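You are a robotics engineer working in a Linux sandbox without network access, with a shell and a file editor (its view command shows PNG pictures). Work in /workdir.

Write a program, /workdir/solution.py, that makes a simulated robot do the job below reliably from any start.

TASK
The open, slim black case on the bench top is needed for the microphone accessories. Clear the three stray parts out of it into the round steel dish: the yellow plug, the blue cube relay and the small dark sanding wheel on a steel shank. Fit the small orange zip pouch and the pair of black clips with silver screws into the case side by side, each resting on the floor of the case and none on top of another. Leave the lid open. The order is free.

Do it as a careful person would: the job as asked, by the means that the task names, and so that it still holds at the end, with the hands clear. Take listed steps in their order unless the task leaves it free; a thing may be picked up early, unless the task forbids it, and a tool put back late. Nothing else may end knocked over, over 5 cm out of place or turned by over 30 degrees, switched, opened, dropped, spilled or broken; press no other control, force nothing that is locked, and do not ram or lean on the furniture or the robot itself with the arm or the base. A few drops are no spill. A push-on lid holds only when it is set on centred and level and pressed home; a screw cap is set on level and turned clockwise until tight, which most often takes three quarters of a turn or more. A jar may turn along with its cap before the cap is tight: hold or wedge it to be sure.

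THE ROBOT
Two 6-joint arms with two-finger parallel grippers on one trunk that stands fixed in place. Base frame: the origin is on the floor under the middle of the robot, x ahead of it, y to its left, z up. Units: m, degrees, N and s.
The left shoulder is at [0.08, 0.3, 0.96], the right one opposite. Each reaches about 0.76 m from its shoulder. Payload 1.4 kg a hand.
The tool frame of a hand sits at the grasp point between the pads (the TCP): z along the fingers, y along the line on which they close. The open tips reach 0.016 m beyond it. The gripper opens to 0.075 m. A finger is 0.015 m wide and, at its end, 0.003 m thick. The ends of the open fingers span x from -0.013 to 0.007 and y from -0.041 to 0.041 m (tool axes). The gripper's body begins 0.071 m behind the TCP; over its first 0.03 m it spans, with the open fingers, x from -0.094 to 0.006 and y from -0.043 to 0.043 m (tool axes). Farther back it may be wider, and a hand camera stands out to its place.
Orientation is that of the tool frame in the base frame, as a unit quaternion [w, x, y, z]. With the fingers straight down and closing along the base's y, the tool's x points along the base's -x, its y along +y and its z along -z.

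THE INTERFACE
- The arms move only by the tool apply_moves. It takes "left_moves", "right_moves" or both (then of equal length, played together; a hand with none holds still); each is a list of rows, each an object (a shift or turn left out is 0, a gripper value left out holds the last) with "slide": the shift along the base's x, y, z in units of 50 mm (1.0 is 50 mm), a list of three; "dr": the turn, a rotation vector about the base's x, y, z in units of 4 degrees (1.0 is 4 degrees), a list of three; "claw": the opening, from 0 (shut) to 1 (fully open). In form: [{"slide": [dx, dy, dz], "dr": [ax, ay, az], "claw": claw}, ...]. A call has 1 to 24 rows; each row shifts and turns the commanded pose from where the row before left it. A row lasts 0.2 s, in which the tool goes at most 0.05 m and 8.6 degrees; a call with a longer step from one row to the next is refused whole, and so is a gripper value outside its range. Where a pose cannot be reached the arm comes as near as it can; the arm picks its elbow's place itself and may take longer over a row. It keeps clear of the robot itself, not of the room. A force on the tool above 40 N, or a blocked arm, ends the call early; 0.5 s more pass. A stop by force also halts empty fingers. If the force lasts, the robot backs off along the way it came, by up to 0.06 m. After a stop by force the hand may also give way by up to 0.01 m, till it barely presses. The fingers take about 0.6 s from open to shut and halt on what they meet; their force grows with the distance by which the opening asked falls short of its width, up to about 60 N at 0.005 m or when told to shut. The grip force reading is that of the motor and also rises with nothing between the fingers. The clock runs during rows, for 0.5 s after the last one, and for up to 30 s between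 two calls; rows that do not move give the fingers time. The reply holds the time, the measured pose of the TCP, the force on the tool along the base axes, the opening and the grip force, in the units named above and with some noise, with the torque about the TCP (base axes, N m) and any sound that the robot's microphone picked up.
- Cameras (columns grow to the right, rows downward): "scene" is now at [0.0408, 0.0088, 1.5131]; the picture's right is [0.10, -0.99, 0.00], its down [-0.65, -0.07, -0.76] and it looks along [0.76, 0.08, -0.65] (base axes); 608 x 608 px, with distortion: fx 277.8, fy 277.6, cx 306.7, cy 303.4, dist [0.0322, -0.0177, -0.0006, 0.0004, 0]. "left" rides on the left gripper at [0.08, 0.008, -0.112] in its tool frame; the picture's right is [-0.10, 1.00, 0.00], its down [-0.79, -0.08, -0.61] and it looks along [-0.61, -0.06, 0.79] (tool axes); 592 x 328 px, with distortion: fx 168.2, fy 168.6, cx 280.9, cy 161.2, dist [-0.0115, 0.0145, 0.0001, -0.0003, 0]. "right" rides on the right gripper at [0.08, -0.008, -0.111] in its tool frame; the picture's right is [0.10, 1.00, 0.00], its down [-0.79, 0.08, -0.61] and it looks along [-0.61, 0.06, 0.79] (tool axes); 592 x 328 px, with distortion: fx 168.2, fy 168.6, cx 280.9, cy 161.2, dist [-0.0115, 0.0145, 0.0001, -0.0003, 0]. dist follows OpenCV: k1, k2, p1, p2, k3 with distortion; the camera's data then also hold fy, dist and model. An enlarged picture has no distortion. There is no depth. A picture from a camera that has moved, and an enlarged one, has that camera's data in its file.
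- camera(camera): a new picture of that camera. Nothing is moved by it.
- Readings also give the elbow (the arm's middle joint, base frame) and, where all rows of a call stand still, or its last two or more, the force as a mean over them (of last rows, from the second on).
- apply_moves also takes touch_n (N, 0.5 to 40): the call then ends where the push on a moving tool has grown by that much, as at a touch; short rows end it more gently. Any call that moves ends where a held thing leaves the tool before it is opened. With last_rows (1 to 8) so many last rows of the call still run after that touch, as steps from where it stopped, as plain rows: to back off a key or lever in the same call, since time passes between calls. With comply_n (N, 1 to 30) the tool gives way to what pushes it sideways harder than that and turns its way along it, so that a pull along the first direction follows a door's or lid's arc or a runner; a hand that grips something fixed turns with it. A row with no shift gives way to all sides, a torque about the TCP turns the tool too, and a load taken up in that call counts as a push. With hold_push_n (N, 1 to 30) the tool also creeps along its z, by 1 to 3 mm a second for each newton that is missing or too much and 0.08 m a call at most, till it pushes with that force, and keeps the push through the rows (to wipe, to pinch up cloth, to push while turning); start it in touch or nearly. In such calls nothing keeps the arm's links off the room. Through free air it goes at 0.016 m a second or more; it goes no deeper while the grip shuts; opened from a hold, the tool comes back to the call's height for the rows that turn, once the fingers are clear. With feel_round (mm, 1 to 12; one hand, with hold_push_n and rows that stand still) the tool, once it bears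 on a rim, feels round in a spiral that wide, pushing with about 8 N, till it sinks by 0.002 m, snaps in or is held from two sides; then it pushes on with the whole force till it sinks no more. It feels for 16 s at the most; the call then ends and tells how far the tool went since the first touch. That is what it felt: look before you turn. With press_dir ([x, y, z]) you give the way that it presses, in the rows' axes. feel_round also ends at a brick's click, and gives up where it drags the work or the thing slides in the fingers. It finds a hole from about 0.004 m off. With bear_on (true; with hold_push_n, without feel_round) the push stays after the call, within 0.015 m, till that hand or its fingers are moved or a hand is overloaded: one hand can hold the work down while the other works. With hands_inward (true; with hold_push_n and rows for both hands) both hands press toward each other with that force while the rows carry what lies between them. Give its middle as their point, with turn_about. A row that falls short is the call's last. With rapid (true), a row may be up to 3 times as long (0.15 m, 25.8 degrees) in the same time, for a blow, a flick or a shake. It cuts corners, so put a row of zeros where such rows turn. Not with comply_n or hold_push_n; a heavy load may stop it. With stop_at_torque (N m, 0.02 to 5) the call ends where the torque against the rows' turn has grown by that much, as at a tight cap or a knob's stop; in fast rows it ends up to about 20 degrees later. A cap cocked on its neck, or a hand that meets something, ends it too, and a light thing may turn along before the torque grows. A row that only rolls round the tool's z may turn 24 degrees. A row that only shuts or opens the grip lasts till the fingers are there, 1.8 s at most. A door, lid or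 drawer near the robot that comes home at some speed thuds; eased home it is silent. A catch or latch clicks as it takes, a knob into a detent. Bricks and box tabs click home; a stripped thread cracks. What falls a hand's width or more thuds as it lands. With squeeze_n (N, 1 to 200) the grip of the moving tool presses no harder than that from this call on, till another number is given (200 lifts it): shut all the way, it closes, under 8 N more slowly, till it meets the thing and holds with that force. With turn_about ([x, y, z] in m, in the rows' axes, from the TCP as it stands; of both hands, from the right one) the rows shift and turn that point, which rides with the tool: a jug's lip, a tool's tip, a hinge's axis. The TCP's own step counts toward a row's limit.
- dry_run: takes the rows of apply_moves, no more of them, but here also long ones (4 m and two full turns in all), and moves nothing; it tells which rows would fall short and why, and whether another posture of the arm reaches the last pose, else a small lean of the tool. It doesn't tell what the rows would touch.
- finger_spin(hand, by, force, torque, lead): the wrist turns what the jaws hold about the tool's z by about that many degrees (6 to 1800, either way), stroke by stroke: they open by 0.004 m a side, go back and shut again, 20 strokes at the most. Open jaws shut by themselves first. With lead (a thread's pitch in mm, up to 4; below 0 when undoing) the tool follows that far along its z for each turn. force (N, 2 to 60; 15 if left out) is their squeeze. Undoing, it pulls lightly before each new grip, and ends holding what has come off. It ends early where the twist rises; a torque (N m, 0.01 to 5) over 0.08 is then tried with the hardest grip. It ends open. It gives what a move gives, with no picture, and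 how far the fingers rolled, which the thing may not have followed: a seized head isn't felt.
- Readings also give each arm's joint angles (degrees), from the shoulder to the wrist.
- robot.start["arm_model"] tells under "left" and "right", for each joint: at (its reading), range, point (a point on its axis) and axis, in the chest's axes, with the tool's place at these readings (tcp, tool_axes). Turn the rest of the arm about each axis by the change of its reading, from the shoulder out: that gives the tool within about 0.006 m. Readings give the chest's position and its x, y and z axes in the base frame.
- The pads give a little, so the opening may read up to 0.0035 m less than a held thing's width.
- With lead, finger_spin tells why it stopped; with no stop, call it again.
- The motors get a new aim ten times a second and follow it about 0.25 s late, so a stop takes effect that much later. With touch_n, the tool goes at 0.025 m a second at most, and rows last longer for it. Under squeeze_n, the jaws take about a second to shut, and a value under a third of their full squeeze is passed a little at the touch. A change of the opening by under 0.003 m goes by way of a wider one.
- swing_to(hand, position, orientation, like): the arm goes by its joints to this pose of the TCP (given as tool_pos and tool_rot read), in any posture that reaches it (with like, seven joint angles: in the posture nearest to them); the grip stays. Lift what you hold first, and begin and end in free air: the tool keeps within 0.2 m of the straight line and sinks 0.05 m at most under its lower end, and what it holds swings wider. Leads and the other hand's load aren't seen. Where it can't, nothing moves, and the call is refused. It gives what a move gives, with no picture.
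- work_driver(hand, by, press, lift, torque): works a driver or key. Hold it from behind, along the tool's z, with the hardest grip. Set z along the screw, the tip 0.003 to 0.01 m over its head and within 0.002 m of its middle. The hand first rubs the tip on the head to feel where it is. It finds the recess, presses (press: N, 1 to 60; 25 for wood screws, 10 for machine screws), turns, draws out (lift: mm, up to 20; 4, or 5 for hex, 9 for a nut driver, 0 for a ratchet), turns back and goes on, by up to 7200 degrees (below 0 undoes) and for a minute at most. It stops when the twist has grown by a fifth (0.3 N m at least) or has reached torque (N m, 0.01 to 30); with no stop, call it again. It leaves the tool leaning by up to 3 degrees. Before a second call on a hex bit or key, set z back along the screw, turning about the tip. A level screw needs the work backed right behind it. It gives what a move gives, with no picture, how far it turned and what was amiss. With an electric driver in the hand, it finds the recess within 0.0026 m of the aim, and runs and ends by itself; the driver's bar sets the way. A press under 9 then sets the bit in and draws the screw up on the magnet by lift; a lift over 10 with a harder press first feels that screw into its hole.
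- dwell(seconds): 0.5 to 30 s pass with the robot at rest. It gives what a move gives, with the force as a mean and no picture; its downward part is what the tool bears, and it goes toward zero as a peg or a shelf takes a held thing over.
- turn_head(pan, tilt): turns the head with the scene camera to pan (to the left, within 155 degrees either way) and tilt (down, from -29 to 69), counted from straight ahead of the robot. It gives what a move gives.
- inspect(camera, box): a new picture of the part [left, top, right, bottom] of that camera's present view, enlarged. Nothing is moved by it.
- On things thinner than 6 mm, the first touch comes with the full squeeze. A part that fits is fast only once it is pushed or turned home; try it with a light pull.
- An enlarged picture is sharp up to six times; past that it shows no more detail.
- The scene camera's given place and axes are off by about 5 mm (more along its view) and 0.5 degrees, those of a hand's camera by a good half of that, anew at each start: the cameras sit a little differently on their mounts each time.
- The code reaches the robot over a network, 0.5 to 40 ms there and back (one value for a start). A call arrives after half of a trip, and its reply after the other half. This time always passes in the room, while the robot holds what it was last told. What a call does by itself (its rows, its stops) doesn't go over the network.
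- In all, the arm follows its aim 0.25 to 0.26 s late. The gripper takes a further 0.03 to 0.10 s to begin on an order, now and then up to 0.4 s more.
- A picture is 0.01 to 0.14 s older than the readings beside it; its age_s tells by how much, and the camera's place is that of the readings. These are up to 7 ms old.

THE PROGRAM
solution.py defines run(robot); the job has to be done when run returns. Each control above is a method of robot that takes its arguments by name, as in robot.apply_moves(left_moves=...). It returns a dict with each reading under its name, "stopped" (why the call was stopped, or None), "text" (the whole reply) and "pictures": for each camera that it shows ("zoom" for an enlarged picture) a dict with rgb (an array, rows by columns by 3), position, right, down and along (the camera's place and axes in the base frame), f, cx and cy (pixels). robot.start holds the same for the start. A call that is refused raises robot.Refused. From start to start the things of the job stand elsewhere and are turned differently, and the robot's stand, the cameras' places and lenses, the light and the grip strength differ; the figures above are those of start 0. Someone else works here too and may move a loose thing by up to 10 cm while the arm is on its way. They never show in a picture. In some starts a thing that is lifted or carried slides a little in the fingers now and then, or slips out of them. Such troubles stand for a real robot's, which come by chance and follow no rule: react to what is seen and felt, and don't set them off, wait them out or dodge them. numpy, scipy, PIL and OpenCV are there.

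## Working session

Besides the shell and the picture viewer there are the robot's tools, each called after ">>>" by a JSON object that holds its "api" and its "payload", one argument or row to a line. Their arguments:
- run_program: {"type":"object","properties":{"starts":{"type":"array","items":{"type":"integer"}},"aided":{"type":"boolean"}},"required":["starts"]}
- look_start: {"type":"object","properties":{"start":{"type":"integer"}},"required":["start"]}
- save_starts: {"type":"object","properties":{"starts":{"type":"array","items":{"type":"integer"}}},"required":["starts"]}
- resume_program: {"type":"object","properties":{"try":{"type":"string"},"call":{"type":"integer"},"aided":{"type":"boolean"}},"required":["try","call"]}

Start 0 reads:
time: 0.0
left_tool_pos: [0.3972, 0.3, 0.8847]
left_tool_rot: [0.0, 0.005, 1.0, 0.004]
left_ft_force: [0.2, -1.3, -0.1]
left_torque: [0.01, 0.01, 0.02]
left_opening: 0.0752
left_grasp_force: 0.2
left_joint angles: [0.3, 26.8, 0.0, 93.2, 60.0, 90.4, -0.3]
left_elbow: [0.1972, 0.2995, 1.195]
right_tool_pos: [0.3964, -0.3017, 0.8844]
right_tool_rot: [-0.001, 0.001, 1.0, 0.001]
right_ft_force: [0.4, 0.3, 0.4]
right_torque: [0.01, -0.01, 0.01]
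right_opening: 0.0754
right_grasp_force: 0.1
right_joint angles: [-0.3, 26.7, 0.0, 93.4, 59.9, 89.9, -0.2]
right_elbow: [0.199, -0.3025, 1.195]
chest position: [-0.0, 0.0001, 0.9599]
chest axes: [[1.0, 0.0, 0.0], [0.0, 1.0, 0.0], [0.0, 0.0, 1.0]]
head pan, tilt: [5.8, 40.6]
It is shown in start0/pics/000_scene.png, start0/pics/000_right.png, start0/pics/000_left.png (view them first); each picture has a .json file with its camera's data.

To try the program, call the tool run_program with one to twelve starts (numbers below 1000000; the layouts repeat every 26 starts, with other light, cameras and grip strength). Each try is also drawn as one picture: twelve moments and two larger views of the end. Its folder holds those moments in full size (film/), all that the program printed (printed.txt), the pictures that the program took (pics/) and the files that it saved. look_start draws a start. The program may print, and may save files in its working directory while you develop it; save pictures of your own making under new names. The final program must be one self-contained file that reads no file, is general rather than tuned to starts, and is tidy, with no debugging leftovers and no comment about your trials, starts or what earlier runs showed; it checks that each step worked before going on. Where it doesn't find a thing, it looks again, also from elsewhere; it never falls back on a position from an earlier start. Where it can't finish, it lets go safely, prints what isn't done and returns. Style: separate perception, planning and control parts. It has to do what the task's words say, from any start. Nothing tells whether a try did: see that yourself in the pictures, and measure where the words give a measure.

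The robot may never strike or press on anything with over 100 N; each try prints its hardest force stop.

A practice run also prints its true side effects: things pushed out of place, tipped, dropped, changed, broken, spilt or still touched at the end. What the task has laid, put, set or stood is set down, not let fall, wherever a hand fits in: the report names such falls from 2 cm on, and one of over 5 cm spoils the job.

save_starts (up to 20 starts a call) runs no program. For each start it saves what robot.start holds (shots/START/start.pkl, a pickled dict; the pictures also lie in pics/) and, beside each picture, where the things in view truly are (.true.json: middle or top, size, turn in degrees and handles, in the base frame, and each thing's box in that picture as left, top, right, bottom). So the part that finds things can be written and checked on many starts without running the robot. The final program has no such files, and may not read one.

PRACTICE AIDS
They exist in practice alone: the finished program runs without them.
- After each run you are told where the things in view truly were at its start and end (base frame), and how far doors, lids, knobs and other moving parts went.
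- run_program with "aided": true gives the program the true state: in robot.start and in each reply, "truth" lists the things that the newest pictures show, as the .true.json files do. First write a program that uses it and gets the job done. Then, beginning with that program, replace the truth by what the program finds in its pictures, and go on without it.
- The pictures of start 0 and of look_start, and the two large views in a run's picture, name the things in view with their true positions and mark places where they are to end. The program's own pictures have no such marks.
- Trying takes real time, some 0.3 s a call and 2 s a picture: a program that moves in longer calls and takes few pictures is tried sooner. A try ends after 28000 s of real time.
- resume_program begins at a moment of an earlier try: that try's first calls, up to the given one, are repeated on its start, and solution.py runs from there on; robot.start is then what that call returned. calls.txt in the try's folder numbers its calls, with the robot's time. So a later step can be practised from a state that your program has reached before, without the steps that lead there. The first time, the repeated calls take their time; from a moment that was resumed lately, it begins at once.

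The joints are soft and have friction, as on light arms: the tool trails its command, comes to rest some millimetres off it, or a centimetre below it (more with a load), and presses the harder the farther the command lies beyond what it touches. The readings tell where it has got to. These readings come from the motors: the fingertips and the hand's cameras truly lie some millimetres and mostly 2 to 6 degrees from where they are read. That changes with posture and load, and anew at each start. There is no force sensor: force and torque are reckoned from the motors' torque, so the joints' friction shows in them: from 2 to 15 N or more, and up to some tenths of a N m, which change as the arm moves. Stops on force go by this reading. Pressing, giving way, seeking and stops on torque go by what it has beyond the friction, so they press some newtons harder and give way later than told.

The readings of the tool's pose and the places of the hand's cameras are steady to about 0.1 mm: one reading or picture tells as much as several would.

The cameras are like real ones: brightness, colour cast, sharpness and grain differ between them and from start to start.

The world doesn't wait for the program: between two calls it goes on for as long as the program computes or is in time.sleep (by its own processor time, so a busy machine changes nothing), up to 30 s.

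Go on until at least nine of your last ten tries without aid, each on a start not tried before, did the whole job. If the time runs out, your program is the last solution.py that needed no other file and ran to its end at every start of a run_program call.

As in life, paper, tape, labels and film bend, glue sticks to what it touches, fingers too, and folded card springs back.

```bash
cd /workdir; ls -laR . | head -50; cat start0/pics/*.json; nproc; python3 -c "import cv2, scipy, numpy; print(cv2.__version__, scipy.__version__, numpy.__version__)"; pip list 2>/dev/null
```

```text
.:
total 16
drwxr-xr-x  4 agent agent 4096 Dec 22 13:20 .
drwxr-xr-x 22 root  root  4096 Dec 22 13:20 ..
drwxr-xr-x  2 agent agent 4096 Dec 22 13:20 pics
drwxr-xr-x  3 agent agent 4096 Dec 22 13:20 start0

./pics:
total 8
drwxr-xr-x 2 agent agent 4096 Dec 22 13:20 .
drwxr-xr-x 4 agent agent 4096 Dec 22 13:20 ..

./start0:
total 12
drwxr-xr-x 3 agent agent 4096 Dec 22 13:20 .
drwxr-xr-x 4 agent agent 4096 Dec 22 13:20 ..
drwxr-xr-x 2 agent agent 4096 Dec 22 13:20 pics

./start0/pics:
total 992
drwxr-xr-x 2 agent agent   4096 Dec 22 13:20 .
drwxr-xr-x 3 agent agent   4096 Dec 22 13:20 ..
-rw-r--r-- 1 agent agent    276 Jan  1  1970 000_left.json
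-rw-r--r-- 1 agent agent 243391 Jan  1  1970 000_left.png
-rw-r--r-- 1 agent agent    278 Jan  1  1970 000_right.json
-rw-r--r-- 1 agent agent 264309 Jan  1  1970 000_right.png
-rw-r--r-- 1 agent agent    276 Jan  1  1970 000_scene.json
-rw-r--r-- 1 agent agent 479233 Jan  1  1970 000_scene.png
{"position": [0.3171, 0.3077, 0.9972], "right": [0.107, 0.9943, 0.007], "down": [0.7858, -0.0889, 0.6121], "along": [0.6092, -0.0599, -0.7908], "f": 168.2, "cx": 280.9, "cy": 161.2, "fy": 168.6, "dist": [-0.0115, 0.0145, 0.0001, -0.0003, 0], "model": "radial", "age_s": 0.044}{"position": [0.3162, -0.3092, 0.9963], "right": [-0.0952, 0.9955, 0.0014], "down": [0.7879, 0.0744, 0.6113], "along": [0.6085, 0.0593, -0.7913], "f": 168.2, "cx": 280.9, "cy": 161.2, "fy": 168.6, "dist": [-0.0115, 0.0145, 0.0001, -0.0003, 0], "model": "radial", "age_s": 0.026}{"position": [0.0408, 0.0088, 1.5131], "right": [0.101, -0.9949, 0.0], "down": [-0.6475, -0.0658, -0.7592], "along": [0.7553, 0.0767, -0.6508], "f": 277.8, "cx": 306.7, "cy": 303.4, "fy": 277.6, "dist": [0.0322, -0.0177, -0.0006, 0.0004, 0], "model": "radial", "age_s": 0.035}2
4.12.0 1.16.1 2.3.5
```

View /workdir/start0/pics/000_scene.png

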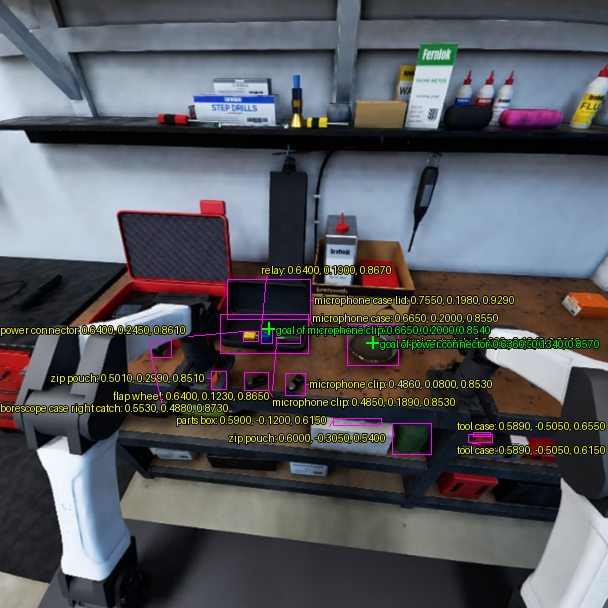

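View /workdir/start0/pics/000_right.png

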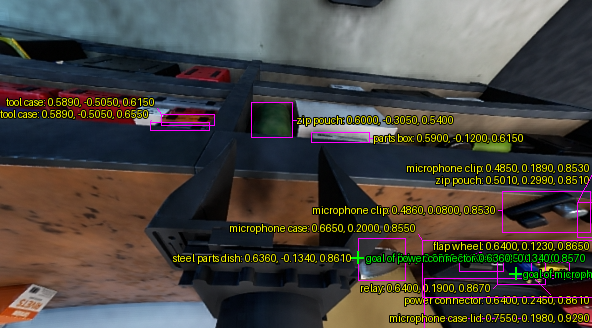

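View /workdir/start0/pics/000_left.png

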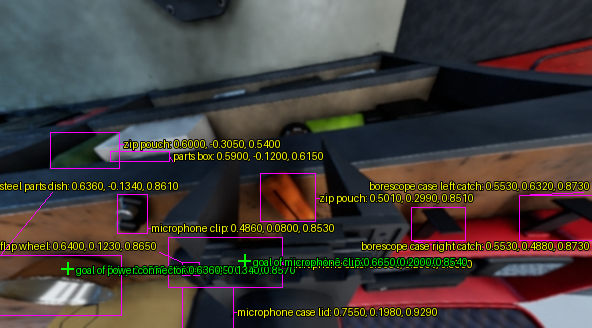

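>>> {"api": "save_starts", "payload": {
  "starts": [0,1,2,3,4,5,6,7,8,9,10,11,12,13,14,15,16,17,18,19]
}}

```text
shots/0: start.pkl, pics/000_scene.true.json, pics/000_right.true.json, pics/000_left.true.json
shots/1: start.pkl, pics/000_scene.true.json, pics/000_right.true.json, pics/000_left.true.json
shots/2: start.pkl, pics/000_scene.true.json, pics/000_right.true.json, pics/000_left.true.json
shots/3: start.pkl, pics/000_scene.true.json, pics/000_right.true.json, pics/000_left.true.json
shots/4: start.pkl, pics/000_scene.true.json, pics/000_right.true.json, pics/000_left.true.json
shots/5: start.pkl, pics/000_scene.true.json, pics/000_right.true.json, pics/000_left.true.json
shots/6: start.pkl, pics/000_scene.true.json, pics/000_right.true.json, pics/000_left.true.json
shots/7: start.pkl, pics/000_scene.true.json, pics/000_right.true.json, pics/000_left.true.json
shots/8: start.pkl, pics/000_scene.true.json, pics/000_right.true.json, pics/000_left.true.json
shots/9: start.pkl, pics/000_scene.true.json, pics/000_right.true.json, pics/000_left.true.json
shots/10: start.pkl, pics/000_scene.true.json, pics/000_right.true.json, pics/000_left.true.json
shots/11: start.pkl, pics/000_scene.true.json, pics/000_right.true.json, pics/000_left.true.json
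shots/12: start.pkl, pics/000_scene.true.json, pics/000_right.true.json, pics/000_left.true.json
shots/13: start.pkl, pics/000_scene.true.json, pics/000_right.true.json, pics/000_left.true.json
shots/14: start.pkl, pics/000_scene.true.json, pics/000_right.true.json, pics/000_left.true.json
shots/15: start.pkl, pics/000_scene.true.json, pics/000_right.true.json, pics/000_left.true.json
shots/16: start.pkl, pics/000_scene.true.json, pics/000_right.true.json, pics/000_left.true.json
shots/17: start.pkl, pics/000_scene.true.json, pics/000_right.true.json, pics/000_left.true.json
shots/18: start.pkl, pics/000_scene.true.json, pics/000_right.true.json, pics/000_left.true.json
shots/19: start.pkl, pics/000_scene.true.json, pics/000_right.true.json, pics/000_left.true.json
```

```bash
cd /workdir; ls -R shots/0; cat shots/0/pics/*scene.true.json
```

```text
shots/0:
pics
start.pkl

shots/0/pics:
000_left.json
000_left.png
000_left.true.json
000_right.json
000_right.png
000_right.true.json
000_scene.json
000_scene.png
000_scene.true.json
{"time_s": 0.0, "things": [{"name": "flap wheel", "centre": [0.64, 0.123, 0.865], "size": [0.075, 0.022, 0.022], "yaw": -90.0, "tilt": 0, "foot_top_z": [0.854, 0.876], "box": [276, 334, 300, 343]}, {"name": "steel parts dish", "centre": [0.636, -0.134, 0.861], "size": [0.15, 0.146, 0.042], "yaw": 65.0, "tilt": 0, "foot_top_z": [0.84, 0.882], "box": [347, 324, 398, 365]}, {"name": "relay", "centre": [0.64, 0.19, 0.867], "size": [0.028, 0.028, 0.026], "yaw": -90.0, "tilt": 0, "foot_top_z": [0.854, 0.88], "box": [261, 329, 272, 343]}, {"name": "power connector", "centre": [0.64, 0.245, 0.861], "size": [0.036, 0.026, 0.014], "yaw": -90.0, "tilt": 0, "foot_top_z": [0.854, 0.868], "box": [243, 331, 258, 341]}, {"name": "zip pouch", "centre": [0.501,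 0.299, 0.851], "size": [0.1, 0.04, 0.022], "yaw": 20.0, "tilt": 0, "foot_top_z": [0.84, 0.862], "box": [211, 371, 226, 389]}, {"name": "microphone case", "top": [0.665, 0.2, 0.854], "size": [0.24, 0.095], "yaw": -91.0}, {"name": "microphone clip", "centre": [0.486, 0.08, 0.853], "size": [0.06, 0.026, 0.026], "yaw": 148.0, "tilt": 0, "foot_top_z": [0.84, 0.866], "box": [285, 373, 305, 395]}, {"name": "microphone clip", "centre": [0.485, 0.189, 0.853], "size": [0.06, 0.026, 0.026], "yaw": 117.0, "tilt": 0, "foot_top_z": [0.84, 0.866], "box": [244, 372, 268, 390]}, {"name": "borescope case right catch", "centre": [0.553, 0.488, 0.873], "handles": [[0.544, 0.488, 0.872]], "moves": "turns", "axis": [0.0, 1.0, 0.0], "pivot": [0.591, 0.488, 0.87], "now": -0.0, "shut_open": [0.0, 85.0], "box": [151, 340, 171, 357]}, {"name": "microphone case", "centre": [0.665, 0.2, 0.855], "size": [0.27, 0.125, 0.03], "yaw": -91.0, "tilt": 0, "foot_top_z": [0.84, 0.87], "box": [220, 314, 308, 353]}, {"name": "tool case", "centre": [0.589, -0.505, 0.655], "size": [0.12, 0.173, 0.04], "yaw": -88.0, "tilt": 0, "foot_top_z": [0.635, 0.675], "box": [473, 432, 490, 436]}, {"name": "borescope case left catch", "centre": [0.553, 0.632, 0.873], "handles": [[0.544, 0.632, 0.872]], "moves": "turns", "axis": [0.0, 1.0, 0.0], "pivot": [0.591, 0.632, 0.87], "now": -0.0, "shut_open": [0.0, 85.0]}, {"name": "microphone case lid", "centre": [0.755, 0.198, 0.929], "handles": [[0.76, 0.198, 0.991]], "moves": "turns", "axis": [0.02, 1.0, 0.0], "pivot": [0.727, 0.199, 0.87], "now": 100.0, "shut_open": [0.0, 100.0], "box": [227, 279, 310, 319]}, {"name": "parts box", "centre": [0.59, -0.12, 0.615], "size": [0.16, 0.11, 0.05], "yaw": -92.0, "tilt": 0, "foot_top_z": [0.59, 0.64], "box": [333, 418, 381, 425]}, {"name":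 "tool case", "centre": [0.589, -0.505, 0.615], "size": [0.12, 0.173, 0.04], "yaw": -89.0, "tilt": 0, "foot_top_z": [0.595, 0.635], "box": [468, 434, 492, 442]}, {"name": "zip pouch", "centre": [0.6, -0.305, 0.54], "size": [0.11, 0.2, 0.2], "yaw": -90.0, "tilt": 0, "foot_top_z": [0.44, 0.64], "box": [392, 423, 431, 454]}]}
```

>>> {"api": "save_starts", "payload": {
  "starts": [20,21,22,23,24,25,26,27,28,29,30,31,32,33,34,35,36,37,38,39]
}}

```text
shots/20: start.pkl, pics/000_scene.true.json, pics/000_right.true.json, pics/000_left.true.json
shots/21: start.pkl, pics/000_scene.true.json, pics/000_right.true.json, pics/000_left.true.json
shots/22: start.pkl, pics/000_scene.true.json, pics/000_right.true.json, pics/000_left.true.json
shots/23: start.pkl, pics/000_scene.true.json, pics/000_right.true.json, pics/000_left.true.json
shots/24: start.pkl, pics/000_scene.true.json, pics/000_right.true.json, pics/000_left.true.json
shots/25: start.pkl, pics/000_scene.true.json, pics/000_right.true.json, pics/000_left.true.json
shots/26: start.pkl, pics/000_scene.true.json, pics/000_right.true.json, pics/000_left.true.json
shots/27: start.pkl, pics/000_scene.true.json, pics/000_right.true.json, pics/000_left.true.json
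shots/28: start.pkl, pics/000_scene.true.json, pics/000_right.true.json, pics/000_left.true.json
shots/29: start.pkl, pics/000_scene.true.json, pics/000_right.true.json, pics/000_left.true.json
shots/30: start.pkl, pics/000_scene.true.json, pics/000_right.true.json, pics/000_left.true.json
shots/31: start.pkl, pics/000_scene.true.json, pics/000_right.true.json, pics/000_left.true.json
shots/32: start.pkl, pics/000_scene.true.json, pics/000_right.true.json, pics/000_left.true.json
shots/33: start.pkl, pics/000_scene.true.json, pics/000_right.true.json, pics/000_left.true.json
shots/34: start.pkl, pics/000_scene.true.json, pics/000_right.true.json, pics/000_left.true.json
shots/35: start.pkl, pics/000_scene.true.json, pics/000_right.true.json, pics/000_left.true.json
shots/36: start.pkl, pics/000_scene.true.json, pics/000_right.true.json, pics/000_left.true.json
shots/37: start.pkl, pics/000_scene.true.json, pics/000_right.true.json, pics/000_left.true.json
shots/38: start.pkl, pics/000_scene.true.json, pics/000_right.true.json, pics/000_left.true.json
shots/39: start.pkl, pics/000_scene.true.json, pics/000_right.true.json, pics/000_left.true.json
```

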